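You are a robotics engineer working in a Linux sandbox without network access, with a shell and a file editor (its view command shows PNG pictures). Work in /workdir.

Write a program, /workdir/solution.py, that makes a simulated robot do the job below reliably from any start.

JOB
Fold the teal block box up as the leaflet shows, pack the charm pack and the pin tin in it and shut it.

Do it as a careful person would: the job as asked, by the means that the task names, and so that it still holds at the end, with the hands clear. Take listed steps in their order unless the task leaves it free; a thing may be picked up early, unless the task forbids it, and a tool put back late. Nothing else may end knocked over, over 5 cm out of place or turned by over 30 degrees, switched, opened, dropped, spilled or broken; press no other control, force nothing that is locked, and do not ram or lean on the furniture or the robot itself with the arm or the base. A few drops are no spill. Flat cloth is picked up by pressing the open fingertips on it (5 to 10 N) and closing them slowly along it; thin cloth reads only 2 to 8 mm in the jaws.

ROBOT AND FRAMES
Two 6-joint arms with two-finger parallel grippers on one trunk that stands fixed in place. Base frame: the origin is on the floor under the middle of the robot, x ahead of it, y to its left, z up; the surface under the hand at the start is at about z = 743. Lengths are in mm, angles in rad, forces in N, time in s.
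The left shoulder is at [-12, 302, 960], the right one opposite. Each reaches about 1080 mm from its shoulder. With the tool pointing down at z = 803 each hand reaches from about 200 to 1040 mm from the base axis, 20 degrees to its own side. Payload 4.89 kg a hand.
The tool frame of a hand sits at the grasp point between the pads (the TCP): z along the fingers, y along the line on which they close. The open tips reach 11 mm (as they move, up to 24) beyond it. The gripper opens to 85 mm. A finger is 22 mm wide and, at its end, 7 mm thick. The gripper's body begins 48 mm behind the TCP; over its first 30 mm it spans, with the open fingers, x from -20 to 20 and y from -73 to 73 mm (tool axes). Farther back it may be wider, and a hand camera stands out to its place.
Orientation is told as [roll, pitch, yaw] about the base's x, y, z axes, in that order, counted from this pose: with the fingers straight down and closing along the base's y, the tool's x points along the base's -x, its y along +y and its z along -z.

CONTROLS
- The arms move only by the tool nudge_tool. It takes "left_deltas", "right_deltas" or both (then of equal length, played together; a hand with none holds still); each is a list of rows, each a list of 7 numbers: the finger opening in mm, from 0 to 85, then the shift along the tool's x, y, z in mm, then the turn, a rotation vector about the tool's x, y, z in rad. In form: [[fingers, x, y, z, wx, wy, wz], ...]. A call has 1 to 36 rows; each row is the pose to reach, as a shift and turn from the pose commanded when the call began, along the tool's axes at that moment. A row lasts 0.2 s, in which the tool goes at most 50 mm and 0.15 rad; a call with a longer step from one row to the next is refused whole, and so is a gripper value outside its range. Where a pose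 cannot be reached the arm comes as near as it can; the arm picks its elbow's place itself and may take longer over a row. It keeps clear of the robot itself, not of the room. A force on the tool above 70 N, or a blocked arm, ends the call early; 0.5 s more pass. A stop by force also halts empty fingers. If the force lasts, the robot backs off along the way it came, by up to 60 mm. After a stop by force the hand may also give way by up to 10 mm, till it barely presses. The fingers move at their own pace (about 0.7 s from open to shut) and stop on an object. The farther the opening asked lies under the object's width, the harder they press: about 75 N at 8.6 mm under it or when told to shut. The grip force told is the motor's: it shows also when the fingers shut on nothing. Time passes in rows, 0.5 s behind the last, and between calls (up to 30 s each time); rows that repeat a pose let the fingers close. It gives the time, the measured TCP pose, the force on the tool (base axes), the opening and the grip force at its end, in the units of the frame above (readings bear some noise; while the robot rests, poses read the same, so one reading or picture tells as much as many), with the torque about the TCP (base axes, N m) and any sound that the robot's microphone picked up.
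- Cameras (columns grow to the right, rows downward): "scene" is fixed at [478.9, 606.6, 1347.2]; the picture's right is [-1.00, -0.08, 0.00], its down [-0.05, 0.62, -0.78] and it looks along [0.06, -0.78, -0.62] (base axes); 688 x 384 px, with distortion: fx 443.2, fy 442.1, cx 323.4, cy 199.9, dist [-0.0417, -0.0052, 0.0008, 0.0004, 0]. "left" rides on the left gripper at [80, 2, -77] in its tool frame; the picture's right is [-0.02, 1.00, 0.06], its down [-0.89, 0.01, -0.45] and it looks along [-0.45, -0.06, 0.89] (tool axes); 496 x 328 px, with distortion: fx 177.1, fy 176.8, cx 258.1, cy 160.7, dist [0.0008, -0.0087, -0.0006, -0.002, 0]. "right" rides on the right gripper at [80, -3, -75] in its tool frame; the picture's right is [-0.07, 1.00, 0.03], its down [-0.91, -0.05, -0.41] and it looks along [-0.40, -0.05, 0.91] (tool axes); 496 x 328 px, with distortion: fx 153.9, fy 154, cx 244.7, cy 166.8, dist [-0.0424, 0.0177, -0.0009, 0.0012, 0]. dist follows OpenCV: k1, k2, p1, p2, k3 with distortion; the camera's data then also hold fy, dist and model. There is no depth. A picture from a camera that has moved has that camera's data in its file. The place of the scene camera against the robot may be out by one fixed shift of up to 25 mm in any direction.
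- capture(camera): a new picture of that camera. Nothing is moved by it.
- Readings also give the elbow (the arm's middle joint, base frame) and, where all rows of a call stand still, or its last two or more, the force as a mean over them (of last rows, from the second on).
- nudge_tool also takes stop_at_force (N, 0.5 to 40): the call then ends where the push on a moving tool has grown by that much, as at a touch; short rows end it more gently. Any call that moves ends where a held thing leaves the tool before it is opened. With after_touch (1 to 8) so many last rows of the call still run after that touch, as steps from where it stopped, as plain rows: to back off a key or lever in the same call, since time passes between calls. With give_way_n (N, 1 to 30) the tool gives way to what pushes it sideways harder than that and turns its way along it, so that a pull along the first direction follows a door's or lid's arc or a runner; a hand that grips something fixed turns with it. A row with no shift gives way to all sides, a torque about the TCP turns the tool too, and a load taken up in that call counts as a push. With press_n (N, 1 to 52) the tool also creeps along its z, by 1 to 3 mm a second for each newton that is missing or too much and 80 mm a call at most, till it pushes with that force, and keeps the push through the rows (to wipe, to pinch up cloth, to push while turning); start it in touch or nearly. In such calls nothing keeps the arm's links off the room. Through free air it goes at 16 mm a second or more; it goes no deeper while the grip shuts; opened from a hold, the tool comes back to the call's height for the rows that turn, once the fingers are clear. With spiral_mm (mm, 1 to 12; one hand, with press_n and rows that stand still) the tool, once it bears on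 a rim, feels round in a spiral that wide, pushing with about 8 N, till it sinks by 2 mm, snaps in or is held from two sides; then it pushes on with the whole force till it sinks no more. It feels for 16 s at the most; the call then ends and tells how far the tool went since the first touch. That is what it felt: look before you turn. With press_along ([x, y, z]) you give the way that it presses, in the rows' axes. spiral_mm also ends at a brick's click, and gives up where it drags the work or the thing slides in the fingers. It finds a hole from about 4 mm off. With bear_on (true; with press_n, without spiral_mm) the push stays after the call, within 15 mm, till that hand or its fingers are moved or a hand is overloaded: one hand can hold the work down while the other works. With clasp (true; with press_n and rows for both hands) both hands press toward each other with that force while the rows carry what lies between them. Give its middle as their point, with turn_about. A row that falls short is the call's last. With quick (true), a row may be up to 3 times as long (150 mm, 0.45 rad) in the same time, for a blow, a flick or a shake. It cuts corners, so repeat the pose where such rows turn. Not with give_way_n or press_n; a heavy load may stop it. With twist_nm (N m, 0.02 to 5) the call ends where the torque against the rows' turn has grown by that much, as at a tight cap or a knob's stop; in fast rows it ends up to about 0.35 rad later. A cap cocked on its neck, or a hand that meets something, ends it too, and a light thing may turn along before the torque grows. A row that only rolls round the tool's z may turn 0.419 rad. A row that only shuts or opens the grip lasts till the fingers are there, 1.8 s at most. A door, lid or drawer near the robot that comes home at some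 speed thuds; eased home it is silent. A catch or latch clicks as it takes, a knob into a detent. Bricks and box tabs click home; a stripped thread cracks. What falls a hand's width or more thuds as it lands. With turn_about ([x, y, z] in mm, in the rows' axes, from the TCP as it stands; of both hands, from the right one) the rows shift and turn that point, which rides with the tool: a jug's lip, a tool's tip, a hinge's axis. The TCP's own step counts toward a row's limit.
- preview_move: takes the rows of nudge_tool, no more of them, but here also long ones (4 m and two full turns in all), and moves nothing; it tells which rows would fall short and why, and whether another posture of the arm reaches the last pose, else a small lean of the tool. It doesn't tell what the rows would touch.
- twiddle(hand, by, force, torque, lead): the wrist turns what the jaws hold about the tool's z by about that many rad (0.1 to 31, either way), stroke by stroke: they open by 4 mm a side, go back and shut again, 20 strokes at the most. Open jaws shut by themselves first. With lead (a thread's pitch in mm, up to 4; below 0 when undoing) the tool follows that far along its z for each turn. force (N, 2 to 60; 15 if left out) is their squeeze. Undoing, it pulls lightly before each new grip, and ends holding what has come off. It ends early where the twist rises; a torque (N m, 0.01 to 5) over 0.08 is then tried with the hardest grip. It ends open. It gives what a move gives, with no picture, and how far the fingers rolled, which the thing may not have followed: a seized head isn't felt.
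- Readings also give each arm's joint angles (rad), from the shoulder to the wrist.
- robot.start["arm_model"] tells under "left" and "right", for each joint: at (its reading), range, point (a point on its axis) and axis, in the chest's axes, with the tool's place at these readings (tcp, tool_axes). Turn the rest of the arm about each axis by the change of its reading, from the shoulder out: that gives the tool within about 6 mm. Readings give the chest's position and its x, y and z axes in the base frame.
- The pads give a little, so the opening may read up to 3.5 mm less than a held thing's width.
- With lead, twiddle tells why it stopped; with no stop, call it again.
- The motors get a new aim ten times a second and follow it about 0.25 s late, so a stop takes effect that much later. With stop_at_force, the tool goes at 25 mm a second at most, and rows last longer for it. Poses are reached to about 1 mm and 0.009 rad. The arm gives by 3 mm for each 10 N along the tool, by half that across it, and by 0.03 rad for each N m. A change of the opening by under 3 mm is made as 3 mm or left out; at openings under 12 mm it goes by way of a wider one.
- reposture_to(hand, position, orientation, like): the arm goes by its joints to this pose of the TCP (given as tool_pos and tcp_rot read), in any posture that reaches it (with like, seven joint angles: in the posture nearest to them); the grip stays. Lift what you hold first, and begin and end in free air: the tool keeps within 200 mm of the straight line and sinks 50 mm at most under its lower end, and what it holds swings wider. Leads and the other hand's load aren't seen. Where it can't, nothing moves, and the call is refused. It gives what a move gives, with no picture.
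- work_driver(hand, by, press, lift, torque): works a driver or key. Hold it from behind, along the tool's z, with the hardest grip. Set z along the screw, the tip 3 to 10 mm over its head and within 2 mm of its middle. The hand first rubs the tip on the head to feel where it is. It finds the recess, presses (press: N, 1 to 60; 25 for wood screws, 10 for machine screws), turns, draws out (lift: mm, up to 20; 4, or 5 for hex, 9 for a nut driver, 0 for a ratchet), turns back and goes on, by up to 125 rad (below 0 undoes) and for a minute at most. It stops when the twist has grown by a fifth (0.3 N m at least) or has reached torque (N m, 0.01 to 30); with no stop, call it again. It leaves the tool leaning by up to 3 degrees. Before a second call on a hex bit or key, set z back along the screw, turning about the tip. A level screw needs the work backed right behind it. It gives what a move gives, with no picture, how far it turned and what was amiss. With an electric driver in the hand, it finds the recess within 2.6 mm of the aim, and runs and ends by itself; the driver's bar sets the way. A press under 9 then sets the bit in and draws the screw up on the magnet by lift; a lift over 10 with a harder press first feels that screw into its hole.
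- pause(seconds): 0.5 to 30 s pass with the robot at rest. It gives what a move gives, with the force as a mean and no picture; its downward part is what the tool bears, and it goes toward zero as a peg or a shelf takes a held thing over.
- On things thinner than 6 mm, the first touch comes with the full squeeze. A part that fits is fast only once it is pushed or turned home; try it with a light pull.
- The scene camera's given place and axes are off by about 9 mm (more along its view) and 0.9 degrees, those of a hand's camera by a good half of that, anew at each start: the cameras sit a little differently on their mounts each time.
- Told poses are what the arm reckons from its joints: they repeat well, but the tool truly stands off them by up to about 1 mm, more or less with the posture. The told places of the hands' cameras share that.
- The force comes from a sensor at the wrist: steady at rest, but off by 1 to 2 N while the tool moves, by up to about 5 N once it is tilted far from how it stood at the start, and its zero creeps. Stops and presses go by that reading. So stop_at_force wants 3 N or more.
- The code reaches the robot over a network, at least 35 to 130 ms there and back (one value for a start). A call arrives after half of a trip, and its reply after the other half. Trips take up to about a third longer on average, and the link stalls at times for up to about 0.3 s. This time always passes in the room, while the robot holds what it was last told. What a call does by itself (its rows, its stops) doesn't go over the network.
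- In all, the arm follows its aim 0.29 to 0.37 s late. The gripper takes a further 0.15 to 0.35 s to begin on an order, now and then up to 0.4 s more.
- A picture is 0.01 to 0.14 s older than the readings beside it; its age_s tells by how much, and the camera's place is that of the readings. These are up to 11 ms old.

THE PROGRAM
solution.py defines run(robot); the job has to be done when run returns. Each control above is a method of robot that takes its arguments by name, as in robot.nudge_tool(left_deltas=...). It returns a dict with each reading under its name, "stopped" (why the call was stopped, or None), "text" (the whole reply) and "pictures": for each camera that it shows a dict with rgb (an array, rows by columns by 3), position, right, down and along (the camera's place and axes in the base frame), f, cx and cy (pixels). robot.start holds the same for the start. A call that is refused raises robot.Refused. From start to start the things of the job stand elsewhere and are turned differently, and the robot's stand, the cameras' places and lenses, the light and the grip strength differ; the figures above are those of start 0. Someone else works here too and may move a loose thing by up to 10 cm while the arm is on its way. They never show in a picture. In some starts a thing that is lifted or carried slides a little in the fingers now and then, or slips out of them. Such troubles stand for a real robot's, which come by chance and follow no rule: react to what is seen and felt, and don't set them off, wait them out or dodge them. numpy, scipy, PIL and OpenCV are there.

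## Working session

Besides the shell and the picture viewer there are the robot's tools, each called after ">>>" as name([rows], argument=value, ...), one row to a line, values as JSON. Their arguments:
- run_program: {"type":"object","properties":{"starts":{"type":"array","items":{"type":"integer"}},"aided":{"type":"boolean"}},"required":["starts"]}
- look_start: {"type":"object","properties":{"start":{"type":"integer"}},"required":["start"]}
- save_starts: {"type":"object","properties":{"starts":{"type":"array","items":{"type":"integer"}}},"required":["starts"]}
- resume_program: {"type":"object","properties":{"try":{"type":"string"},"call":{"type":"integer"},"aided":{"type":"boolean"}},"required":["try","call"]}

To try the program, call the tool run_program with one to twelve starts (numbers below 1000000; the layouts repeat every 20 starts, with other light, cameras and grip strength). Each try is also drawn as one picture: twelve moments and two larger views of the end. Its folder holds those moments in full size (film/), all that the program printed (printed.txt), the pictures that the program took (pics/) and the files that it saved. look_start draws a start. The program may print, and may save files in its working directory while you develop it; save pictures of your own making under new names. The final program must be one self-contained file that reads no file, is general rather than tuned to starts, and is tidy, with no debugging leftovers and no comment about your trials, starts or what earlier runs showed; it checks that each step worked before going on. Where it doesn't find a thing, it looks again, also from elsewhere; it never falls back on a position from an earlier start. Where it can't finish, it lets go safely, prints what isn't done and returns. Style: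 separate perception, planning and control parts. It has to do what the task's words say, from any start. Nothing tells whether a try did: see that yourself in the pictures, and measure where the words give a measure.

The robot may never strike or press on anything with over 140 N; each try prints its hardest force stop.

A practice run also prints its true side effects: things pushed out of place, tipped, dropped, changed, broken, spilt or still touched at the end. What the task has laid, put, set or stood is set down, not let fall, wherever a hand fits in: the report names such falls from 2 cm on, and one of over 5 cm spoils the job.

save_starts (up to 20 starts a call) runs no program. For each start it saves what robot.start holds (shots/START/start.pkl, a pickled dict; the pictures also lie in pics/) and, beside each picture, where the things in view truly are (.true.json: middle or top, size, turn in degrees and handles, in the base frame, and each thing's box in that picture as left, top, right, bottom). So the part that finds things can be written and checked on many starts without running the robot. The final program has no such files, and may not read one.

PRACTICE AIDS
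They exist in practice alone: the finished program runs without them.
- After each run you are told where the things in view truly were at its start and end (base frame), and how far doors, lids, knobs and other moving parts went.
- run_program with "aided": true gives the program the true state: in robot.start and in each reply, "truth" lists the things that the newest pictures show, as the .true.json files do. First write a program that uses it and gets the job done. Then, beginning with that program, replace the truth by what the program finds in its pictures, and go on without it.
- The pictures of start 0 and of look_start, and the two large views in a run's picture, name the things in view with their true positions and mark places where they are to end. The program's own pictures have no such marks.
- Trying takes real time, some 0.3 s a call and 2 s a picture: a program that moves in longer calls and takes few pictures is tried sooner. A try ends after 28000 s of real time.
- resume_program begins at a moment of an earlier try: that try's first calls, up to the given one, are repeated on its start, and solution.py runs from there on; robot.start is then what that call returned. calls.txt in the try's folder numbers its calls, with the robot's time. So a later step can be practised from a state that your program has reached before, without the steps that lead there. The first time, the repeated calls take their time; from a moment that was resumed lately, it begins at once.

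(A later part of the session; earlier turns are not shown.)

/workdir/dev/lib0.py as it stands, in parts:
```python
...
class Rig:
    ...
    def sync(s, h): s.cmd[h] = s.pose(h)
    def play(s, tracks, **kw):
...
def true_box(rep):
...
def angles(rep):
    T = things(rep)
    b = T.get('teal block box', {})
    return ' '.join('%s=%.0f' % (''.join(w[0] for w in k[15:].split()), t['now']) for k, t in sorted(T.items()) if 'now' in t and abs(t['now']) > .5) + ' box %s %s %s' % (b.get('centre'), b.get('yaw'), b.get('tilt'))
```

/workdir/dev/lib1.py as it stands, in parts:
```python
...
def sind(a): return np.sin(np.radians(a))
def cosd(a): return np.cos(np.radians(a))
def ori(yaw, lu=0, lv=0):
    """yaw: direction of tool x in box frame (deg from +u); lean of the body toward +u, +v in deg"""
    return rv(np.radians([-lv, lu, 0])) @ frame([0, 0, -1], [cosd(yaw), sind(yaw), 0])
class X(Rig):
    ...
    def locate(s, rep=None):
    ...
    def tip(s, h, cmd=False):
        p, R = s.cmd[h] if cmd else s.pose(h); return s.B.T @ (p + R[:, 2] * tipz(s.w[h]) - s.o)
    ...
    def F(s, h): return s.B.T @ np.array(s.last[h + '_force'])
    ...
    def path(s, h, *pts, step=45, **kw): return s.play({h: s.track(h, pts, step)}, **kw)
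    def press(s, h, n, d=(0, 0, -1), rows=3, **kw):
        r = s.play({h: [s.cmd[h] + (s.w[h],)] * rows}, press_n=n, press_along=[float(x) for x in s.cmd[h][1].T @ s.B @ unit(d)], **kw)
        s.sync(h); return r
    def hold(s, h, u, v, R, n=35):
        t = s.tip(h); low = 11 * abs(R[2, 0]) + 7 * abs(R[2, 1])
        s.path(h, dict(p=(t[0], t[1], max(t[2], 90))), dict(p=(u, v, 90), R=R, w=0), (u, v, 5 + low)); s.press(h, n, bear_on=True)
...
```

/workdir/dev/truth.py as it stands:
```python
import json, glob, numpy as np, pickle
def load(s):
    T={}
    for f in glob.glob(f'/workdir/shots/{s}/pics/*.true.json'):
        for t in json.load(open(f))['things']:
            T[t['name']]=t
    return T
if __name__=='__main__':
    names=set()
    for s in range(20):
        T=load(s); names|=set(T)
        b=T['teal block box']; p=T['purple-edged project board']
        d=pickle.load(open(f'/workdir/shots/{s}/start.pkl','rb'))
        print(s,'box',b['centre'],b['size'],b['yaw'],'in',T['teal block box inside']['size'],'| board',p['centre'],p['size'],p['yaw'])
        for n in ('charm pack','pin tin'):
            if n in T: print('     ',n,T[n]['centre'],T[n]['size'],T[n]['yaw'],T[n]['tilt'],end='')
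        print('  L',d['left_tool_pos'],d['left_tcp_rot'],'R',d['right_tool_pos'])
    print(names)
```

>>> run_program(starts=[22,21,38], aided=true)

```text
start 22: the program ran to its end; ended at 55 s after 29 calls; force stops 0; side effects: kit is still touched; picture: runs/014_start22/film.png
truly, at the start (base frame, mm): teal block box middle [627.0, 39.0, 746.0], turned 6.0 degrees; charm pack middle [601.0, -243.0, 754.0], turned -57.0 degrees; teal block box inside top [627.0, 41.0, 748.0], turned 6.0 degrees; pin tin middle [761.0, -264.0, 756.0], turned 27.0 degrees; teal block box left back ear middle [507.0, 139.0, 746.0], turned to 0.0 degrees (shut 90.0, open 0.0); teal block box back wall middle [614.0, 152.0, 746.0], turned to -0.0 degrees (shut 90.0, open 0.0); teal block box left lid wing middle [505.0, 252.0, 746.0], turned to 0.0 degrees (shut 90.0, open 0.0); teal block box lid middle [602.0, 259.0, 746.0], turned to 0.0 degrees (shut 90.0, open 0.0); teal block box left side middle [520.0, 27.0, 746.0], turned to -0.0 degrees (shut 90.0, open 0.0); purple-edged project board middle [629.0, 41.0, 740.0], turned -85.0 degrees; teal block box right back ear middle [722.0, 163.0, 746.0], turned to 0.0 degrees (shut 90.0, open 0.0); teal block box right lid wing middle [699.0, 273.0, 746.0], turned to 0.0 degrees (shut 90.0, open 0.0); teal block box lid flap middle [591.0, 362.0, 746.0], turned to 0.0 degrees (shut 90.0, open 0.0); teal block box right side middle [735.0, 51.0, 746.0], turned to -0.0 degrees (shut 90.0, open 0.0); teal block box inner wall middle [646.0, -132.0, 746.0], turned to -0.0 degrees (shut 90.0, open 0.0); teal block box left front ear middle [532.0, -85.0, 746.0], turned to -0.0 degrees (shut 90.0, open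 0.0)
truly, at the end (base frame, mm): teal block box middle [630.0, 39.0, 746.0], turned 5.0 degrees; charm pack middle [602.0, -243.0, 754.0], turned -57.0 degrees; teal block box inside top [629.0, 40.0, 748.0], turned 5.0 degrees; pin tin middle [762.0, -264.0, 756.0], turned 27.0 degrees; teal block box back wall middle [619.0, 152.0, 746.0], turned to 0.2 degrees (shut 90.0, open 0.0); teal block box right side middle [737.0, 49.0, 747.0], turned to 1.3 degrees (shut 90.0, open 0.0); purple-edged project board middle [630.0, 41.0, 740.0], turned -85.0 degrees; teal block box left back ear middle [511.0, 140.0, 746.0], turned to 0.1 degrees (shut 90.0, open 0.0); teal block box left side middle [522.0, 28.0, 746.0], turned to 1.0 degrees (shut 90.0, open 0.0); teal block box right front ear middle [748.0, -63.0, 747.0], turned to -0.0 degrees (shut 90.0, open 0.0); teal block box right back ear middle [726.0, 161.0, 747.0], turned to 0.4 degrees (shut 90.0, open 0.0); teal block box front wall middle [640.0, -74.0, 746.0], turned to 0.0 degrees (shut 90.0, open 0.0); block box leaflet middle [921.0, 96.0, 868.0], turned -86.0 degrees; teal block box lid middle [608.0, 259.0, 746.0], turned to -0.2 degrees (shut 90.0, open 0.0); teal block box left lid wing middle [511.0, 253.0, 746.0], turned to -0.0 degrees (shut 90.0, open 0.0); teal block box wall top middle [643.0, -104.0, 746.0], turned to -0.0 degrees (shut 90.0, open 0.0)
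truly, parts that move: teal block box left back ear turns from 90 (shut) to 0 (open) degrees: 0 at the start, 0 to 0.1 on the way, 0.1 at the end; teal block box back wall turns from 90 (shut) to 0 (open) degrees: -0 at the start, -0 to 0.2 on the way, 0.2 at the end; teal block box left lid wing turns from 90 (shut) to 0 (open) degrees: 0 at the start, 0 to 0 on the way, -0 at the end; teal block box lid turns from 90 (shut) to 0 (open) degrees: 0 at the start, -0.2 to 0 on the way, -0.2 at the end; teal block box left side turns from 90 (shut) to 0 (open) degrees: -0 at the start, -0 to 1 on the way, 1 at the end; teal block box right back ear turns from 90 (shut) to 0 (open) degrees: 0 at the start, 0 to 0.4 on the way, 0.4 at the end; teal block box right lid wing turns from 90 (shut) to 0 (open) degrees: 0 at the start, 0 to 0 on the way, 0 at the end; teal block box lid flap turns from 90 (shut) to 0 (open) degrees: 0 at the start, 0 to 0 on the way, 0 at the end
STOP stopped in row 8 (right hand): the force on the tool changed by as much as 
push [-144.7   -0.6] [-2.9  2.3]  | lift [-130.7   32.3] [ 0.  -0.3] ls=1 | rest [-151.4    2.9] [0.1 0.4] ls=1 | 90 [-94.5  45.1] [-0.3 -0.3] ls=1 | max [-48.3   2.3] [-0.3  8.3] ls=1 | rest [-135.4   35. ] [0.2 0.5] ls=1 | later [-135.4   35.1] [0.3 0.5] ls=1 | 
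STOP stopped in row 8 (right hand): the force on the tool changed by as much as 
push [139.9  -0.6] [6.3 1.4] ls=1 | lift [123.9  32.3] [0.1 0.2] ls=1 rs=1 | rest [145.7   3.2] [0.3 0.6] ls=1 rs=1 | 90 [88.6 45.2] [0.5 0. ] ls=1 rs=1 | max [43.6  2.4] [-0.7  7.5] ls=1 rs=1 | rest [134.9  35.2] [0. 0.] ls=1 rs=1 | later [135.   35.2] [-0.2  0.1] ls=1 rs=1 |

start 21: the program ran to its end; ended at 53 s after 29 calls; force stops 0; side effects: kit is still touched; kit left side is still touched; picture: runs/014_start21/film.png
truly, at the start (base frame, mm): teal block box middle [586.0, -56.0, 751.0], turned 7.0 degrees; charm pack middle [749.0, -337.0, 761.0], turned 18.0 degrees; teal block box inside top [586.0, -54.0, 753.0], turned 7.0 degrees; pin tin middle [604.0, -345.0, 761.0], turned -138.0 degrees; teal block box back wall middle [573.0, 57.0, 751.0], turned to -0.0 degrees (shut 90.0, open 0.0); teal block box left back ear middle [465.0, 43.0, 751.0], turned to 0.0 degrees (shut 90.0, open 0.0); purple-edged project board middle [636.0, 1.0, 745.0], turned -86.0 degrees; teal block box lid middle [560.0, 164.0, 751.0], turned to 0.0 degrees (shut 90.0, open 0.0); teal block box right back ear middle [680.0, 69.0, 751.0], turned to 0.0 degrees (shut 90.0, open 0.0); teal block box left lid wing middle [462.0, 156.0, 751.0], turned to 0.0 degrees (shut 90.0, open 0.0); teal block box left side middle [478.0, -69.0, 751.0], turned to -0.0 degrees (shut 90.0, open 0.0); teal block box right lid wing middle [656.0, 179.0, 751.0], turned to 0.0 degrees (shut 90.0, open 0.0); teal block box right side middle [693.0, -43.0, 751.0], turned to -0.0 degrees (shut 90.0, open 0.0); teal block box inner wall middle [606.0, -227.0, 751.0], turned to 0.0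 degrees (shut 90.0, open 0.0); teal block box wall top middle [603.0, -198.0, 751.0], turned to -0.0 degrees (shut 90.0, open 0.0); teal block box lid flap middle [547.0, 267.0, 751.0], turned to 0.0 degrees (shut 90.0, open 0.0)
truly, at the end (base frame, mm): teal block box middle [588.0, -58.0, 752.0], turned 6.0 degrees; charm pack middle [750.0, -337.0, 761.0], turned 18.0 degrees; teal block box inside top [588.0, -56.0, 753.0], turned 6.0 degrees; pin tin middle [605.0, -345.0, 761.0], turned -138.0 degrees; teal block box right side middle [672.0, -49.0, 778.0], turned to 83.6 degrees (shut 90.0, open 0.0); teal block box back wall middle [576.0, 55.0, 751.0], turned to 0.6 degrees (shut 90.0, open 0.0); teal block box left side middle [503.0, -66.0, 778.0], turned to 80.2 degrees (shut 90.0, open 0.0); teal block box left back ear middle [473.0, 37.0, 774.0], turned to -39.2 degrees (shut 90.0, open 0.0); teal block box right front ear middle [701.0, -153.0, 776.0], turned to -37.8 degrees (shut 90.0, open 0.0); purple-edged project board middle [637.0, 1.0, 745.0], turned -86.0 degrees; teal block box right back ear middle [679.0, 59.0, 776.0], turned to -37.7 degrees (shut 90.0, open 0.0); teal block box front wall middle [600.0, -170.0, 752.0], turned to -0.0 degrees (shut 90.0, open 0.0); teal block box lid middle [565.0, 163.0, 752.0], turned to -0.4 degrees (shut 90.0, open 0.0); teal block box left lid wing middle [468.0, 156.0, 752.0], turned to 0.0 degrees (shut 90.0, open 0.0); teal block box left front ear middle [496.0, -174.0, 775.0], turned to -37.5 degrees (shut 90.0, open 0.0); teal block box wall top middle [603.0, -200.0, 752.0], turned to -0.0 degrees (shut 90.0, open 0.0)
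truly, parts that move: teal block box back wall turns from 90 (shut) to 0 (open) degrees: -0 at the start, -0 to 0.8 on the way, 0.6 at the end; teal block box left back ear turns from 90 (shut) to 0 (open) degrees: 0 at the start, -78.8 to 0 on the way, -39.2 at the end; teal block box lid turns from 90 (shut) to 0 (open) degrees: 0 at the start, -0.6 to 0 on the way, -0.4 at the end; teal block box right back ear turns from 90 (shut) to 0 (open) degrees: 0 at the start, -78.9 to 0.3 on the way, -37.7 at the end; teal block box left lid wing turns from 90 (shut) to 0 (open) degrees: 0 at the start, 0 to 0 on the way, 0 at the end; teal block box left side turns from 90 (shut) to 0 (open) degrees: -0 at the start, -0 to 162.6 on the way, 80.2 at the end; teal block box right lid wing turns from 90 (shut) to 0 (open) degrees: 0 at the start, 0 to 0 on the way, 0 at the end; teal block box right side turns from 90 (shut) to 0 (open) degrees: -0 at the start, -0 to 161.7 on the way, 83.6 at the end
push [-144.7   -5. ] [-4.2 -0.2]  | lift [-134.2   28.6] [-11.    3.1] ls=37 | rest [-151.1    3.5] [0.2 0.4] ls=14 | 90 [-95.5  40.4] [-3.6 -1.8] ls=86 | max [-52.9  14.3] [-26.4  51.1] lbe=-79 lfe=-79 ls=163 | rest [-135.3   35.4] [0.1 0.3] lbe=-39 lfe=-39 ls=88 | later [-135.    34.9] [0.5 0.1] lbe=-39 lfe=-39 ls=87 | 
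STOP stopped in row 6 (right hand): the force on the tool changed by as much as 
push [141.    0.6] [5.1 1. ] bw=1 lbe=-39 lfe=-40 ls=80 | lift [128.4  33.7] [8.6 0.9] bw=1 lbe=-39 lfe=-39 ls=80 rs=36 | rest [146.3   2.5] [ 1.2 -0.2] bw=1 lbe=-39 lfe=-39 ls=80 rs=12 | 90 [89.7 44.3] [ 4.1 -1.4] bw=1 lbe=-39 ls=80 l=-1 rs=96 | max [45.6 14.9] [-4.6 35. ] lbe=-39 lfe=-37 ls=81 rbe=-79 rfe=-79 rs=162 | rest [134.5  34.6] [-0.2 -0.2] bw=1 lbe=-39 lfe=-37 ls=80 rbe=-38 rfe=-38 rs=84 | later [134.4  34.4] [0.2 0.2] bw=1 lbe=-39 lfe=-38 ls=80 rbe=-38 rfe=-38 rs=84 |

start 38: the program ran to its end; ended at 53 s after 29 calls; force stops 0; side effects: kit is still touched; picture: runs/014_start38/film.png
truly, at the start (base frame, mm): teal block box middle [414.0, -5.0, 743.0], turned 4.0 degrees; charm pack middle [530.0, -295.0, 751.0], turned 136.0 degrees; teal block box inside top [414.0, -3.0, 744.0], turned 4.0 degrees; pin tin middle [433.0, -376.0, 754.0], turned 146.0 degrees; block box leaflet middle [724.0, -108.0, 865.0], turned -99.0 degrees; teal block box right back ear middle [514.0, 115.0, 743.0], turned to 0.0 degrees (shut 90.0, open 0.0); teal block box right side middle [522.0, 3.0, 743.0], turned to -0.0 degrees (shut 90.0, open 0.0); teal block box right lid wing middle [496.0, 226.0, 743.0], turned to 0.0 degrees (shut 90.0, open 0.0); teal block box right front ear middle [530.0, -110.0, 743.0], turned to -0.0 degrees (shut 90.0, open 0.0); teal block box back wall middle [406.0, 108.0, 743.0], turned to -0.0 degrees (shut 90.0, open 0.0); purple-edged project board middle [413.0, -7.0, 737.0], turned -93.0 degrees; teal block box inner wall middle [426.0, -177.0, 743.0], turned to -0.0 degrees (shut 90.0, open 0.0); teal block box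 lid middle [398.0, 216.0, 743.0], turned to 0.0 degrees (shut 90.0, open 0.0); teal block box wall top middle [424.0, -148.0, 743.0], turned to -0.0 degrees (shut 90.0, open 0.0); teal block box front wall middle [422.0, -118.0, 743.0], turned to -0.0 degrees (shut 90.0, open 0.0); teal block box left front ear middle [314.0, -125.0, 743.0], turned to -0.0 degrees (shut 90.0, open 0.0)
truly, at the end (base frame, mm): teal block box middle [416.0, -5.0, 743.0], turned 3.0 degrees; charm pack middle [531.0, -295.0, 751.0], turned 136.0 degrees; teal block box inside top [416.0, -4.0, 744.0], turned 3.0 degrees; pin tin middle [433.0, -376.0, 754.0], turned 146.0 degrees; teal block box back wall middle [409.0, 108.0, 743.0], turned to 0.0 degrees (shut 90.0, open 0.0); teal block box right side middle [499.0, 0.0, 769.0], turned to 86.5 degrees (shut 90.0, open 0.0); purple-edged project board middle [414.0, -7.0, 737.0], turned -93.0 degrees; teal block box right front ear middle [523.0, -105.0, 768.0], turned to -38.7 degrees (shut 90.0, open 0.0); teal block box left back ear middle [301.0, 100.0, 743.0], turned to 0.0 degrees (shut 90.0, open 0.0); teal block box left side middle [308.0, -12.0, 743.0], turned to 0.2 degrees (shut 90.0, open 0.0); teal block box right back ear middle [511.0, 107.0, 768.0], turned to -38.7 degrees (shut 90.0, open 0.0); teal block box front wall middle [423.0, -118.0, 743.0], turned to -0.0 degrees (shut 90.0, open 0.0); teal block box lid middle [402.0, 216.0, 743.0], turned to -0.0 degrees (shut 90.0, open 0.0); block box leaflet middle [724.0, -108.0, 865.0], turned -99.0 degrees; teal block box left lid wing middle [305.0, 213.0, 743.0], turned to 0.0 degrees (shut 90.0, open 0.0); teal block box wall top middle [424.0, -148.0,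 743.0], turned to -0.0 degrees (shut 90.0, open 0.0)
truly, parts that move: teal block box right back ear turns from 90 (shut) to 0 (open) degrees: 0 at the start, -78.9 to 0 on the way, -38.7 at the end; teal block box right side turns from 90 (shut) to 0 (open) degrees: -0 at the start, -0 to 161.9 on the way, 86.5 at the end; teal block box right lid wing turns from 90 (shut) to 0 (open) degrees: 0 at the start, 0 to 0 on the way, 0 at the end; teal block box right front ear turns from 90 (shut) to 0 (open) degrees: -0 at the start, -78.9 to -0 on the way, -38.7 at the end; teal block box back wall turns from 90 (shut) to 0 (open) degrees: -0 at the start, -0 to -0 on the way, 0 at the end; teal block box inner wall turns from 90 (shut) to 0 (open) degrees: -0 at the start, -0 to -0 on the way, -0 at the end; teal block box lid turns from 90 (shut) to 0 (open) degrees: 0 at the start, 0 to 0 on the way, -0 at the end; teal block box wall top turns from 90 (shut) to 0 (open) degrees: -0 at the start, -0 to -0 on the way, -0 at the end
STOP stopped in row 6 (right hand): the force on the tool changed by as much as 
push [-145.     0.4] [-5.3  4. ]  | lift [-130.4   33.4] [-0.5 -0.8]  | rest [-150.8    2.7] [-0.3  0.4]  | 90 [-93.7  46.2] [ 0.  -0.8]  | max [-48.5   3.2] [-0.7 11.1]  | rest [-134.8   35.2] [ 0.3 -0.6]  | later [-135.    35.1] [ 0.2 -0.1]  | 
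STOP stopped in row 6 (right hand): the force on the tool changed by as much as 
push [140.5   0.4] [3.5 2.2]  | lift [125.6  33. ] [ 0.5 -0.2] rs=9 | rest [146.4   3.3] [ 0.2 -0.1] rs=9 | 90 [90.6 48.8] [2.6 5.6] rs=92 | max [44.2 15.4] [-7.3 39.6] rbe=-79 rfe=-79 rs=162 | rest [134.9  35.2] [-0.3  0. ] rbe=-39 rfe=-39 rs=86 | later [134.9  35.1] [-0.5 -0.3] rbe=-39 rfe=-39 rs=86 |
```

```bash
cd /workdir
cat > dev/e12.py <<'EOF'
def run(robot):
    g = X(robot); h = 'right'; V = -42; L = 53.5; hinge = 81.5
    def rep(tag): print(tag, g.tip(h)[[0, 2]], g.F(h)[[0, 2]], g.F('left')[[0, 2]], angles(g.last).split(' box')[0], end=' | ')
    for sg, R, off in ((-1, ori(180), 11), (1, ori(-90), 6)):
        if sg > 0:
            t = g.tip('left'); g.path('left', (t[0], t[1], 40)); g.sync('left')
        g.hold('left', -sg * 32, 50, ori(90, -sg * 10, 20))
        g.locate()
        t = g.tip(h)
        g.path(h, (t[0], t[1], max(90, t[2])), dict(p=(sg * (hinge + L + off + 6), V, 90), R=R, w=0), (sg * (hinge + L + off + 6), V, 4))
        g.path(h, (sg * (hinge + L + off + 6), V, -4), step=1, stop_at_force=3)
        z0 = g.tip(h)[2]; r = L - 4
        for k in range(4):
            g.path(h, (sg * (hinge + r + off), V, z0 - .7), step=4); rep('push')
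            f = sg * g.F(h)[0]
            if f > 12: break
            r -= min(4, (14 - f) * .5)
        t = g.tip(h, True)
        for a in (3, 10, 40):
            g.path(h, t + (-sg * r * (1 - cosd(a)), 0, r * sind(a))); rep('lift')
        g.path(h, (sg * (145 + off), V, 35))
        robot.capture(camera='right')
        g.path(h, (sg * (140 + off), V, 3)); rep('rest'); print()
EOF
cat dev/lib0.py dev/lib1.py dev/e12.py > solution.py
```

```text
(no output)
```

>>> run_program(starts=[22,38], aided=true)

```text
start 22: the program ran to its end; ended at 40 s after 27 calls; force stops 0; side effects: kit is still touched; picture: runs/015_start22/film.png
truly, at the start (base frame, mm): teal block box middle [627.0, 39.0, 746.0], turned 6.0 degrees; charm pack middle [601.0, -243.0, 754.0], turned -57.0 degrees; teal block box inside top [627.0, 41.0, 748.0], turned 6.0 degrees; pin tin middle [761.0, -264.0, 756.0], turned 27.0 degrees; teal block box left back ear middle [507.0, 139.0, 746.0], turned to 0.0 degrees (shut 90.0, open 0.0); teal block box back wall middle [614.0, 152.0, 746.0], turned to -0.0 degrees (shut 90.0, open 0.0); teal block box left lid wing middle [505.0, 252.0, 746.0], turned to 0.0 degrees (shut 90.0, open 0.0); teal block box lid middle [602.0, 259.0, 746.0], turned to 0.0 degrees (shut 90.0, open 0.0); teal block box left side middle [520.0, 27.0, 746.0], turned to -0.0 degrees (shut 90.0, open 0.0); purple-edged project board middle [629.0, 41.0, 740.0], turned -85.0 degrees; teal block box right back ear middle [722.0, 163.0, 746.0], turned to 0.0 degrees (shut 90.0, open 0.0); teal block box right lid wing middle [699.0, 273.0, 746.0], turned to 0.0 degrees (shut 90.0, open 0.0); teal block box lid flap middle [591.0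, 362.0, 746.0], turned to 0.0 degrees (shut 90.0, open 0.0); teal block box right side middle [735.0, 51.0, 746.0], turned to -0.0 degrees (shut 90.0, open 0.0); teal block box inner wall middle [646.0, -132.0, 746.0], turned to -0.0 degrees (shut 90.0, open 0.0); teal block box left front ear middle [532.0, -85.0, 746.0], turned to -0.0 degrees (shut 90.0, open 0.0)
truly, at the end (base frame, mm): teal block box middle [630.0, 39.0, 746.0], turned 6.0 degrees; charm pack middle [602.0, -243.0, 754.0], turned -57.0 degrees; teal block box inside top [630.0, 41.0, 748.0], turned 6.0 degrees; pin tin middle [761.0, -264.0, 756.0], turned 27.0 degrees; teal block box right side middle [737.0, 51.0, 751.0], turned to 11.4 degrees (shut 90.0, open 0.0); teal block box back wall middle [617.0, 151.0, 746.0], turned to 0.2 degrees (shut 90.0, open 0.0); purple-edged project board middle [630.0, 41.0, 740.0], turned -85.0 degrees; teal block box right front ear middle [749.0, -61.0, 751.0], turned to 0.0 degrees (shut 90.0, open 0.0); teal block box left back ear middle [510.0, 138.0, 746.0], turned to 0.1 degrees (shut 90.0, open 0.0); teal block box left side middle [522.0, 27.0, 746.0], turned to 0.5 degrees (shut 90.0, open 0.0); teal block box right back ear middle [724.0, 163.0, 751.0], turned to 0.3 degrees (shut 90.0, open 0.0); block box leaflet middle [921.0, 96.0, 868.0], turned -86.0 degrees; teal block box lid middle [605.0, 259.0, 746.0], turned to -0.2 degrees (shut 90.0, open 0.0); teal block box front wall middle [643.0, -74.0, 746.0], turned to 0.0 degrees (shut 90.0, open 0.0); teal block box left lid wing middle [508.0, 251.0, 746.0], turned to -0.0 degrees (shut 90.0, open 0.0); teal block box wall top middle [646.0, -103.0, 746.0], turned to -0.0 degrees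 (shut 90.0, open 0.0)
truly, parts that move: teal block box left back ear turns from 90 (shut) to 0 (open) degrees: 0 at the start, 0 to 0.1 on the way, 0.1 at the end; teal block box back wall turns from 90 (shut) to 0 (open) degrees: -0 at the start, -0 to 0.2 on the way, 0.2 at the end; teal block box left lid wing turns from 90 (shut) to 0 (open) degrees: 0 at the start, 0 to 0 on the way, -0 at the end; teal block box lid turns from 90 (shut) to 0 (open) degrees: 0 at the start, -0.2 to 0 on the way, -0.2 at the end; teal block box left side turns from 90 (shut) to 0 (open) degrees: -0 at the start, -0 to 5 on the way, 0.5 at the end; teal block box right back ear turns from 90 (shut) to 0 (open) degrees: 0 at the start, 0 to 0.3 on the way, 0.3 at the end; teal block box right lid wing turns from 90 (shut) to 0 (open) degrees: 0 at the start, 0 to 0 on the way, 0 at the end; teal block box lid flap turns from 90 (shut) to 0 (open) degrees: 0 at the start, 0 to 0 on the way, 0 at the end
STOP stopped in row 8 (right hand): the force on the tool changed by as much as 
push [-144.2   -0.4] [-8.6  4. ] [-4.  34.1]  | push [-141.9   -0.2] [-10.6   4.1] [ 1.1 33.5]  | push [-141.    -0.5] [-12.3   5.1] [ 2.2 33.3]  | lift [-140.3   -0.3] [-10.6   0.5] [ 3.4 33.4]  | lift [-139.7    4.6] [-9.  -1.3] [ 3.8 33. ] ls=5 | lift [-126.4   27.5] [-0.1 -0.3] [ 4.4 33.3]  | rest [-150.5    3. ] [0.3 0.6] [ 3.7 33.1]  | 
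STOP stopped in row 8 (right hand): the force on the tool changed by as much as 
push [139.4  -0.3] [7.1 0.3] [-4.4 34.3]  | push [137.7  -0.4] [11.9  1. ] [-5.8 34.7]  | push [137.1  -0.4] [12.3 -0.2] [-6.6 34.6]  | lift [136.2   1.7] [12.5 -0.6] [-6.9 34.8] rs=2 | lift [135.9   6. ] [11.1 -1.1] [-7.3 35. ] rs=7 | lift [126.3  29.4] [10.6  2.1] [-7.3 34.6] rs=34 | rest [146.4   2.9] [-0.2  0.9] [-6.4 34.3] rs=11 |

start 38: the program ran to its end; ended at 34 s after 25 calls; force stops 0; side effects: kit is still touched; picture: runs/015_start38/film.png
truly, at the start (base frame, mm): teal block box middle [414.0, -5.0, 743.0], turned 4.0 degrees; charm pack middle [530.0, -295.0, 751.0], turned 136.0 degrees; teal block box inside top [414.0, -3.0, 744.0], turned 4.0 degrees; pin tin middle [433.0, -376.0, 754.0], turned 146.0 degrees; block box leaflet middle [724.0, -108.0, 865.0], turned -99.0 degrees; teal block box right back ear middle [514.0, 115.0, 743.0], turned to 0.0 degrees (shut 90.0, open 0.0); teal block box right side middle [522.0, 3.0, 743.0], turned to -0.0 degrees (shut 90.0, open 0.0); teal block box right lid wing middle [496.0, 226.0, 743.0], turned to 0.0 degrees (shut 90.0, open 0.0); teal block box right front ear middle [530.0, -110.0, 743.0], turned to -0.0 degrees (shut 90.0, open 0.0); teal block box back wall middle [406.0, 108.0, 743.0], turned to -0.0 degrees (shut 90.0, open 0.0); purple-edged project board middle [413.0, -7.0, 737.0], turned -93.0 degrees; teal block box inner wall middle [426.0, -177.0, 743.0], turned to -0.0 degrees (shut 90.0, open 0.0); teal block box lid middle [398.0, 216.0, 743.0], turned to 0.0 degrees (shut 90.0, open 0.0); teal block box wall top middle [424.0, -148.0, 743.0], turned to -0.0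 degrees (shut 90.0, open 0.0); teal block box front wall middle [422.0, -118.0, 743.0], turned to -0.0 degrees (shut 90.0, open 0.0); teal block box left front ear middle [314.0, -125.0, 743.0], turned to -0.0 degrees (shut 90.0, open 0.0)
truly, at the end (base frame, mm): teal block box middle [417.0, -6.0, 743.0], turned 5.0 degrees; charm pack middle [530.0, -295.0, 751.0], turned 136.0 degrees; teal block box inside top [417.0, -4.0, 744.0], turned 5.0 degrees; pin tin middle [433.0, -376.0, 754.0], turned 146.0 degrees; teal block box right side middle [524.0, 3.0, 749.0], turned to 12.6 degrees (shut 90.0, open 0.0); teal block box back wall middle [408.0, 107.0, 743.0], turned to 0.0 degrees (shut 90.0, open 0.0); purple-edged project board middle [414.0, -7.0, 737.0], turned -93.0 degrees; teal block box right front ear middle [533.0, -109.0, 749.0], turned to 0.0 degrees (shut 90.0, open 0.0); teal block box left back ear middle [300.0, 98.0, 743.0], turned to 0.1 degrees (shut 90.0, open 0.0); teal block box left side middle [309.0, -14.0, 743.0], turned to 0.0 degrees (shut 90.0, open 0.0); teal block box right back ear middle [515.0, 115.0, 749.0], turned to 0.2 degrees (shut 90.0, open 0.0); teal block box front wall middle [426.0, -118.0, 743.0], turned to 0.0 degrees (shut 90.0, open 0.0); teal block box lid middle [399.0, 215.0, 743.0], turned to -0.0 degrees (shut 90.0, open 0.0); block box leaflet middle [724.0, -108.0, 865.0], turned -99.0 degrees; teal block box left lid wing middle [302.0, 211.0, 743.0], turned to 0.0 degrees (shut 90.0, open 0.0); teal block box wall top middle [429.0, -148.0, 743.0], turned to 0.0 degrees (shut 90.0, open 0.0)
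truly, parts that move: teal block box right back ear turns from 90 (shut) to 0 (open) degrees: 0 at the start, 0 to 0.2 on the way, 0.2 at the end; teal block box right side turns from 90 (shut) to 0 (open) degrees: -0 at the start, -0 to 36.5 on the way, 12.6 at the end; teal block box right lid wing turns from 90 (shut) to 0 (open) degrees: 0 at the start, 0 to 0 on the way, 0 at the end; teal block box right front ear turns from 90 (shut) to 0 (open) degrees: -0 at the start, -0 to -0 on the way, 0 at the end; teal block box back wall turns from 90 (shut) to 0 (open) degrees: -0 at the start, -0 to 0.1 on the way, 0 at the end; teal block box inner wall turns from 90 (shut) to 0 (open) degrees: -0 at the start, -0 to -0 on the way, 0 at the end; teal block box lid turns from 90 (shut) to 0 (open) degrees: 0 at the start, -0.1 to 0 on the way, -0 at the end; teal block box wall top turns from 90 (shut) to 0 (open) degrees: -0 at the start, -0 to -0 on the way, 0 at the end
STOP stopped in row 6 (right hand): the force on the tool changed by as much as 
push [-144.9    0.7] [-6.6  2.9] [-2.6 33.2]  | push [-144.6    0.6] [-16.7   6.4] [-2.3 34.5]  | lift [-143.1    0.7] [-12.2   0.7] [-1.1 35.3]  | lift [-142.2    6.3] [-9.9 -1.8] [-0.5 35.1] ls=6 | lift [-128.1   29. ] [ 0.2 -0.5] [ 0.3 34.9]  | rest [-151.2    2.8] [0.2 0.3] [ 0.2 34.5]  | 
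STOP stopped in row 5 (right hand): the force on the tool changed by as much as 
push [140.1   0.7] [7.7 0. ] [-3.3 36.4]  | push [139.3   1.4] [13.   0.2] [-4.  36.5] rs=1 | lift [138.7   2.7] [14.4 -0.4] [-4.1 36.8] rs=2 | lift [137.9   8.4] [13.1 -0.9] [-4.6 36.7] rs=8 | lift [128.1  31.7] [10.8  2.6] [-4.3 36.6] rs=36 | rest [146.    3.1] [0.4 0.5] [-3.8 36.4] rs=13 |
```

```bash
cd /workdir
cat > dev/tab.py <<'EOF'
import sys; sys.path.insert(0,'/workdir/dev')
from truth import load
exec(open('/workdir/dev/lib0.py').read())
def layout(s):
    T=load(s); o,B=true_box({'truth':list(T.values())}); return T,o,B
if __name__=='__main__':
  for s in range(20):
    T,o,B=layout(s)
    f=lambda p:(B.T@(np.array(p)-o))[:2].round().astype(int)
    bd=T['purple-edged project board']; lf=T.get('block box leaflet')
    yaw=np.degrees(np.arctan2(B[1,0],B[0,0]))
    print(s,'o',o.round(),'yaw %.0f'%yaw,'L',f([60,420,0]),'R',f([60,-420,0]),'board',f(bd['centre']),'%.0f'%((bd['yaw']+90-yaw+90)%180-90),'leaf',f(lf['centre']) if lf else None,'%.0f'%((lf['yaw']+90-yaw+90)%180-90) if lf else '','pack',f(T['charm pack']['centre']) if 'charm pack' in T else None,'tin',f(T['pin tin']['centre']) if 'pin tin' in T else None)
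EOF
python3 dev/tab.py; python3 - <<'EOF'
import pickle,numpy as np
np.set_printoptions(suppress=True,precision=3,linewidth=200)
d=pickle.load(open('/workdir/shots/2/start.pkl','rb'))
print(d.keys())
for h in ('left','right'):
    m=d['arm_model'][h]; print(h,{k:v for k,v in m.items() if k!='joints'})
    for j in m['joints']: print(j)
EOF
```

```text
0 o [ 526. -116.  752.] yaw 12 L [-344  622] R [-519 -200] board [2 4] -19 leaf None  pack [   5 -362] tin [-163 -310]
1 o [586. -56. 750.] yaw 7 L [-466  535] R [-565 -299] board [57 50] -3 leaf None  pack [ 129 -299] tin [ -16 -289]
2 o [627.  39. 745.] yaw 6 L [-521  442] R [-615 -393] board [2 1] -1 leaf None  pack [ -57 -278] tin [  99 -317]
3 o [669. 243. 751.] yaw 38 L [-371  515] R [-888 -147] board [ 33 -28] -1 leaf [358  59] -5 pack [ -72 -268] tin [ 145 -329]
4 o [724.  28. 739.] yaw 10 L [-583  505] R [-734 -321] board [-3  2] -7 leaf None  pack [  42 -331] tin [  99 -208]
5 o [739.  -8. 751.] yaw 6 L [-632  493] R [-716 -342] board [-2  3] -1 leaf None  pack [ -16 -306] tin [ -92 -252]
dict_keys(['stopped', 'text', 'time_s', 'left_tool_pos', 'left_tcp_rot', 'left_force', 'left_wrist_torque', 'left_width', 'left_grip_force', 'left_joint angles', 'left_elbow', 'right_tool_pos', 'right_tcp_rot', 'right_force', 'right_wrist_torque', 'right_width', 'right_grip_force', 'right_joint angles', 'right_elbow', 'chest position', 'chest axes', 'pictures', 'arm_model'])
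left {'at': [0.28606, 0.16441, 0.0, 1.71147, 1.87536, 1.57254, 0.2817], 'range': [[-2.96706, 2.96706], [-1.65806, 1.95477], [0.0, 0.0], [0.03491, 2.86234], [-1.15192, 4.76475], [-2.96706, 2.96706], [-3.05433, 3.05433]], 'point': [[60.0, 420.0, 0.0], [21.1, 287.6, 0.0], [21.1, 287.6, 0.0], [124.7, 393.7, 419.3], [483.5, 288.2, 301.6], [447.6, 166.3, 301.6], [543.6, 138.3, 201.5]], 'axis': [[0.0, 0.0, -1.0], [0.2821, 0.9594, 0.0], [0.0, 0.0, 0.0], [0.2821, 0.9594, 0.0], [-0.2821, -0.9594, 0.0], [0.9594, -0.2821, -0.0004], [-0.0001, -0.0018, 1.0]], 'slides': [False, False, False, False, False, False, False], 'tcp': [543.6, 138.6, 59.5], 'tool_axes': [[-1.0, 0.0043, -0.0001], [0.0043, 1.0, 0.0018], [0.0001, 0.0018, -1.0]]}Traceback (most recent call last):
  File "/workdir/dev/tab.py", line 10, in <module>
    bd=T['purple-edged project board']; lf=T.get('block box leaflet')
       ~^^^^^^^^^^^^^^^^^^^^^^^^^^^^^^
KeyError: 'purple-edged project board'
Traceback (most recent call last):
  File "<stdin>", line 7, in <module>
KeyError: 'joints'
```

```bash
cd /workdir && python3 - <<'EOF'
import re
s=open('dev/tab.py').read()
s=s.replace("bd=T['purple-edged project board']","bd=[t for n,t in T.items() if 'board' in n][0]").replace("lf=T.get('block box leaflet')","lf=([t for n,t in T.items() if 'leaflet' in n]+[None])[0]")
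s=s.replace("else None)\n","else None, bd['name'][:8])\n")
open('dev/tab.py','w').write(s)
EOF
python3 dev/tab.py; python3 - <<'EOF'
import sys; sys.path.insert(0,'/workdir/dev')
from truth import load
from collections import Counter
c=Counter()
for s in range(20): c.update(load(s).keys())
print({k:v for k,v in c.items() if 'teal' not in k})
EOF
```

```text
0 o [ 526. -116.  752.] yaw 12 L [-344  622] R [-519 -200] board [2 4] -19 leaf None  pack [   5 -362] tin [-163 -310] purple-e
1 o [586. -56. 750.] yaw 7 L [-466  535] R [-565 -299] board [57 50] -3 leaf None  pack [ 129 -299] tin [ -16 -289] purple-e
2 o [627.  39. 745.] yaw 6 L [-521  442] R [-615 -393] board [2 1] -1 leaf None  pack [ -57 -278] tin [  99 -317] purple-e
3 o [669. 243. 751.] yaw 38 L [-371  515] R [-888 -147] board [ 33 -28] -1 leaf [358  59] -5 pack [ -72 -268] tin [ 145 -329] purple-e
4 o [724.  28. 739.] yaw 10 L [-583  505] R [-734 -321] board [-3  2] -7 leaf None  pack [  42 -331] tin [  99 -208] purple-e
5 o [739.  -8. 751.] yaw 6 L [-632  493] R [-716 -342] board [-2  3] -1 leaf None  pack [ -16 -306] tin [ -92 -252] purple-e
{'charm pack': 20, 'pin tin': 20, 'purple-edged project board': 19, 'block box leaflet': 8}Traceback (most recent call last):
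  File "/workdir/dev/tab.py", line 10, in <module>
    bd=[t for n,t in T.items() if 'board' in n][0]; lf=([t for n,t in T.items() if 'leaflet' in n]+[None])[0]
       ~~~~~~~~~~~~~~~~~~~~~~~~~~~~~~~~~~~~~~~~^^^
IndexError: list index out of range
```

```bash
cd /workdir && sed -i "s/bd=\[t for n,t in T.items() if 'board' in n\]\[0\]/bd=([t for n,t in T.items() if 'board' in n]+[dict(centre=o,yaw=np.degrees(np.arctan2(B[1,0],B[0,0]))-90)])[0]/" dev/tab.py && python3 dev/tab.py 2>&1 | sed 's/purple-e//' | tail -15; sed -i "s/, bd\['name'\]\[:8\])/)/" dev/tab.py;  python3 dev/tab.py | tail -14
```

```text
0 o [ 526. -116.  752.] yaw 12 L [-344  622] R [-519 -200] board [2 4] -19 leaf None  pack [   5 -362] tin [-163 -310] 
1 o [586. -56. 750.] yaw 7 L [-466  535] R [-565 -299] board [57 50] -3 leaf None  pack [ 129 -299] tin [ -16 -289] 
2 o [627.  39. 745.] yaw 6 L [-521  442] R [-615 -393] board [2 1] -1 leaf None  pack [ -57 -278] tin [  99 -317] 
3 o [669. 243. 751.] yaw 38 L [-371  515] R [-888 -147] board [ 33 -28] -1 leaf [358  59] -5 pack [ -72 -268] tin [ 145 -329] 
4 o [724.  28. 739.] yaw 10 L [-583  505] R [-734 -321] board [-3  2] -7 leaf None  pack [  42 -331] tin [  99 -208] 
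5 o [739.  -8. 751.] yaw 6 L [-632  493] R [-716 -342] board [-2  3] -1 leaf None  pack [ -16 -306] tin [ -92 -252] 
Traceback (most recent call last):
  File "/workdir/dev/tab.py", line 12, in <module>
    print(s,'o',o.round(),'yaw %.0f'%yaw,'L',f([60,420,0]),'R',f([60,-420,0]),'board',f(bd['centre']),'%.0f'%((bd['yaw']+90-yaw+90)%180-90),'leaf',f(lf['centre']) if lf else None,'%.0f'%((lf['yaw']+90-yaw+90)%180-90) if lf else '','pack',f(T['charm pack']['centre']) if 'charm pack' in T else None,'tin',f(T['pin tin']['centre']) if 'pin tin' in T else None, bd['name'][:8])
                                                                                                                                                                                                                                                                                                                                                                       ~~^^^^^^^^
KeyError: 'name'
6 o [692. 136. 757.] yaw 41 L [-292  629] R [-842   -6] board [0 0] 0 leaf None  pack [  59 -252] tin [  93 -343]
7 o [703. 215. 743.] yaw 55 L [-198  645] R [-888  166] board [1 4] -16 leaf None  pack [-224 -303] tin [ -23 -340]
8 o [666. 201. 754.] yaw -165 L [ 527 -370] R [748 441] board [-14  69] 18 leaf [-312  -25] 21 pack [-161  338] tin [-139  437]
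9 o [453. -29. 743.] yaw 19 L [-229  551] R [-498 -245] board [3 5] -19 leaf [ 280 -189] -24 pack [-108 -334] tin [-219 -299]
10 o [730. 186. 752.] yaw 37 L [-393  592] R [-900  -78] board [ 1 -3] -5 leaf None  pack [-158 -243] tin [ -83 -359]
11 o [507. 154. 744.] yaw -3 L [-460  242] R [-416 -597] board [1 4] 19 leaf [275 120] 14 pack [  -2 -343] tin [ 193 -288]
12 o [402. -70. 748.] yaw 8 L [-269  534] R [-389 -298] board [ 11 -36] -5 leaf [340 -86] -4 pack [ -72 -275] tin [ 127 -248]
13 o [735. 121. 753.] yaw 32 L [-417  610] R [-859 -104] board [24 52] 5 leaf None  pack [  83 -267] tin [ 174 -260]
14 o [426. -60. 758.] yaw 1 L [-355  488] R [-374 -352] board [64 16] 3 leaf [396 -42] 3 pack [  -3 -293] tin [  90 -229]
15 o [511. 192. 741.] yaw 2 L [-441  246] R [-475 -593] board [ 42 -74] 10 leaf [363 -96] 4 pack [ -18 -425] tin [ 179 -290]
16 o [721. 154. 759.] yaw 53 L [-187  688] R [-857  181] board [-5  4] -16 leaf None  pack [-140 -248] tin [-138 -314]
17 o [711.  67. 755.] yaw 11 L [-571  472] R [-733 -352] board [-3  0] 1 leaf None  pack [-123 -282] tin [ 115 -324]
18 o [414.  -5. 741.] yaw 4 L [-323  449] R [-382 -389] board [-1 -2] -7 leaf [ 302 -125] -13 pack [  95 -297] tin [  -7 -371]
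19 o [723.  76. 748.] yaw -3 L [-680  310] R [-638 -529] board [-4  5] 9 leaf None  pack [  94 -368] tin [  52 -254]
```

```bash
cd /workdir && tail -3 runs/012_start2/calls.txt; head -3 runs/012_start2/calls.txt
cat > dev/e13.py <<'EOF'
def run(robot):
    g = X(robot); h = 'left'
    def rep(tag, h): print(tag, g.tip(h), g.F(h), g.last[h + '_width'], angles(g.last), [l for l in g.last['text'].split('\n') if 'click' in l or 'sound' in l] or '')
    g.path(h, (0, 20, 50)); g.sync(h)
    g.path(h, (0, 30, 95), dict(p=(0, 83, 95), R=ori(90), w=85), (0, 83, 72))
    robot.capture(camera='left')
    g.press(h, 12, rows=4); rep('on', h)
    p, R = g.cmd[h]
    g.play({h: [(p, R, w) for w in (80, 75, 70, 65, 60, 56, 52, 48, 48, 48) for _ in range(2)]}, press_n=20); g.sync(h); rep('closed', h)
    g.press(h, 30, rows=3, bear_on=True); rep('held', h)
    robot.capture(camera='left'); robot.capture(camera='scene'); g.locate(g.last)
    h = 'right'; R = ori(-90); w = 42
    def C(v, z): return (0, v - w / 2 - 7, z)
    def A(a, r): return C(-86.5 - r * cosd(a), 1.5 + r * sind(a))
    def T(a, r): return C(-86.5 + r * sind(a), 54.5 + r * cosd(a))
    g.path(h, dict(p=A(50, 115), R=R, w=w), A(55, 92), A(80, 92), A(100, 92), step=20); rep('100', h)
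    for a in (45, 70, 88):
        g.path(h, T(a - 12, 45), T(a, 45)); rep('top %d' % a, h)
    for z in (42, 28):
        g.path(h, (0, -90 + w / 2, z), step=8); rep('down', h)
    robot.capture(camera='right')
    for ws in ((36, 30, 24), (18, 12), (8, 8, 8)):
        g.path(h, *[dict(p=(0, -88.3 + max(x, 10) / 2, 14 + 14 * (x - 8) / 34), w=x) for x in ws for _ in range(2)]); rep('close', h)
    print(g.last['text'][:1500])
    g.path(h, dict(p=(0, -83.3, 14), w=24), (0, -83.3, 14), (0, -83.3, 14), (0, -83.3, 14), (0, -83.3, 90)); rep('free', h)
    t = g.tip('left'); g.path('left', (t[0], t[1], 100)); rep('free', 'left')
    robot.capture(camera='right'); robot.capture(camera='scene'); g.last = robot.pause(seconds=.5)
EOF
cat dev/lib0.py dev/lib1.py dev/e13.py > solution.py
```

```text
62 123.3 s capture
63 125.0 s nudge_tool
64 125.0 s capture
1 3.5 s nudge_tool
2 4.8 s nudge_tool
3 8.9 s nudge_tool
```

>>> resume_program(try="012_start2", call=63, aided=true)

```text
start 2: the program ran to its end; ended at 174 s after 23 calls; force stops 0; side effects: none; picture: runs/016_start2/film.png
truly, at the start (base frame, mm): teal block box middle [627.0, 39.0, 746.0], turned 6.0 degrees; charm pack middle [602.0, -243.0, 754.0], turned -57.0 degrees; teal block box inside top [627.0, 41.0, 748.0], turned 6.0 degrees; pin tin middle [761.0, -264.0, 756.0], turned 27.0 degrees; teal block box left back ear middle [507.0, 139.0, 746.0], turned to 0.0 degrees (shut 90.0, open 0.0); teal block box back wall middle [614.0, 152.0, 746.0], turned to -0.0 degrees (shut 90.0, open 0.0); teal block box left side middle [520.0, 27.0, 746.0], turned to -0.0 degrees (shut 90.0, open 0.0); teal block box left lid wing middle [505.0, 252.0, 746.0], turned to 0.0 degrees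 (shut 90.0, open 0.0); teal block box lid middle [602.0, 259.0, 746.0], turned to 0.0 degrees (shut 90.0, open 0.0); purple-edged project board middle [629.0, 41.0, 740.0], turned -85.0 degrees; teal block box right back ear middle [722.0, 163.0, 746.0], turned to 0.0 degrees (shut 90.0, open 0.0); teal block box right lid wing middle [699.0, 274.0, 746.0], turned to 0.0 degrees (shut 90.0, open 0.0); teal block box right side middle [735.0, 52.0, 746.0], turned to -0.0 degrees (shut 90.0, open 0.0); teal block box left front ear middle [532.0, -84.0, 746.0], turned to -0.0 degrees (shut 90.0, open 0.0); teal block box lid flap middle [591.0, 362.0, 746.0], turned to 0.0 degrees (shut 90.0, open 0.0); teal block box front wall middle [640.0, -73.0, 746.0], turned to -0.0 degrees (shut 90.0, open 0.0)
truly, at the end (base frame, mm): teal block box middle [621.0, 2.0, 746.0], turned 4.0 degrees; charm pack middle [602.0, -243.0, 754.0], turned -57.0 degrees; teal block box inside top [621.0, 4.0, 748.0], turned 4.0 degrees; teal block box wall top middle [627.0, -81.0, 800.0], turned to 70.1 degrees (shut 90.0, open 0.0); teal block box right back ear middle [667.0, 94.0, 773.0], turned to 80.7 degrees (shut 90.0, open 0.0); teal block box inner wall middle [627.0, -77.0, 775.0], turned to 108.6 degrees (shut 90.0, open 0.0); teal block box back wall middle [612.0, 115.0, 746.0], turned to -0.0 degrees (shut 90.0, open 0.0); teal block box left back ear middle [561.0, 88.0, 773.0], turned to 76.6 degrees (shut 90.0, open 0.0); teal block box front wall middle [627.0, -84.0, 773.0], turned to 89.8 degrees (shut 90.0, open 0.0); teal block box right front ear middle [679.0, -77.0, 773.0], turned to 89.6 degrees (shut 90.0, open 0.0); teal block box left front ear middle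 [574.0, -85.0, 773.0], turned to 89.6 degrees (shut 90.0, open 0.0); teal block box right side middle [702.0, 8.0, 773.0], turned to 89.5 degrees (shut 90.0, open 0.0); purple-edged project board middle [630.0, 41.0, 740.0], turned -85.0 degrees; teal block box left side middle [539.0, -4.0, 773.0], turned to 89.0 degrees (shut 90.0, open 0.0); teal block box lid middle [604.0, 223.0, 746.0], turned to 0.0 degrees (shut 90.0, open 0.0); teal block box right lid wing middle [701.0, 234.0, 746.0], turned to 0.0 degrees (shut 90.0, open 0.0)
truly, parts that move: teal block box left back ear turns from 90 (shut) to 0 (open) degrees: 0 at the start, 0 to 88.2 on the way, 76.6 at the end; teal block box back wall turns from 90 (shut) to 0 (open) degrees: -0 at the start, -0 to 0.5 on the way, -0 at the end; teal block box left side turns from 90 (shut) to 0 (open) degrees: -0 at the start, -0 to 91.7 on the way, 89 at the end; teal block box left lid wing turns from 90 (shut) to 0 (open) degrees: 0 at the start, 0 to 0.2 on the way, 0.2 at the end; teal block box lid turns from 90 (shut) to 0 (open) degrees: 0 at the start, -0.6 to 0 on the way, 0 at the end; teal block box right back ear turns from 90 (shut) to 0 (open) degrees: 0 at the start, 0 to 91.7 on the way, 80.7 at the end; teal block box right lid wing turns from 90 (shut) to 0 (open) degrees: 0 at the start, 0 to 0 on the way, 0 at the end; teal block box right side turns from 90 (shut) to 0 (open) degrees: -0 at the start, -0 to 92 on the way, 89.5 at the end
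 42.5 fw=80 iw=29 lbe=88 lfe=89 ls=92 rbe=92 rfe=89 rs=92 wt=23 box [628.0, 38.0, 746.0] 6.0 0 
top 70 [  0.4 -71.2  71.6] [-0.8  1.2  4.1] 42.5 fw=80 iw=44 lbe=88 lfe=89 ls=92 rbe=92 rfe=89 rs=92 wt=38 box [628.0, 38.0, 746.0] 6.0 0 
top 88 [  0.4 -68.8  59. ] [-1.4  0.6  6.3] 42.5 fw=79 iw=46 lbe=88 lfe=89 ls=92 rbe=92 rfe=89 rs=92 wt=57 box [628.0, 38.0, 746.0] 6.0 0 
down [  0.6 -68.6  53.5] [-3.9 -2.2 23.8] 42.8 fw=78 iw=45 lbe=88 lfe=89 ls=92 rbe=92 rfe=89 rs=92 wt=73 box [628.0, 38.0, 746.0] 6.0 0 
down [  1.4 -68.2  52.7] [-9.8 -3.7 52.2] 44.3 fw=78 iw=48 lbe=88 lfe=90 ls=92 rbe=92 rfe=89 rs=92 wt=71 box [628.0, 38.0, 746.0] 6.0 0 
STOP stopped in row 6 (right hand): the held thing left the tool; the commanded 
close [  0.6 -68.2  26.3] [-0.1  2.7  1.2] 23.2 fw=90 iw=112 lbe=88 lfe=90 ls=92 rbe=92 rfe=90 rs=92 wt=67 box [628.0, 38.0, 746.0] 6.0 0 
STOP stopped in row 4 (right hand): the held thing left the tool; the commanded 
close [ -1.4 -71.4  24. ] [-2.1  4.4  2.2] 11.5 fw=90 iw=109 lbe=84 lfe=90 ls=92 rbe=89 rfe=90 rs=92 wt=71 box [629.0, 35.0, 746.0] 6.0 0 
close [ -0.7 -72.4  23.5] [-4.7 32.7 17.6] 8.7 fw=90 iw=108 lbe=84 lfe=90 ls=92 l=-1 rbe=88 rfe=90 rs=92 wt=72 box [629.0, 34.0, 746.0] 6.0 0 
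time_s: 167.9
left_tool_pos: [622.3, 120.8, 785.1]
left_tcp_rot: [0.021, -0.002, -1.476]
left_force: [-0.6, -0.5, 30.9]
left_mean force: [0.46, -0.86, 29.24]
left_still pressing with: 30
left_wrist_torque: [-0.07, 0.07, -0.14]
left_width: 50.5
left_grip_force: 0.0
left_joint angles: [0.279, 0.62, 0.0, 1.752, 2.389, 1.576, -1.197]
left_elbow: [295.2, 344.9, 1306.1]
right_tool_pos: [633.6, -34.3, 792.3]
right_tcp_rot: [-0.019, -0.019, 1.674]
right_force: [-7.7, 32.1, 17.6]
right_mean force: [-7.02, 31.72, 17.81]
right_wrist_torque: [-0.36, -0.12, -0.06]
right_width: 8.7
right_grip_force: 11.2
right_joint angles: [0.391, 0.7, 0.0, 1.574, 2.297, 1.557, -1.281]
right_elbow: [311.0, -308.9, 1284.9]
right joints allow a turn about the tool's z of: [4.363, -1.745]
chest position: [-1.0, 0.5, 960.0]
chest axes: [[1.0, 0.0, 0.0012], [0.0, 1.0, -0.0006], [-0.0012, 0.0006, 1.0]]
stops so far: 2, the hardest at 81 N
free [  0.4 -84.1  89.8] [-0.   0.8 -0.8] 24.5 fw=90 iw=109 lbe=77 lfe=90 ls=89 rbe=81 rfe=90 rs=90 wt=70 box [621.0, 2.0, 746.0] 4.0 0 
STOP stopped in row 2 (left hand): the held thing left the tool; the commanded p
free [-2.5 84.  70.5] [-0.1  0.5 -0.6] 48.0 fw=90 iw=109 lbe=77 lfe=90 ls=89 rbe=81 rfe=90 rs=90 wt=70 box [621.0, 2.0, 746.0] 4.0 0
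```

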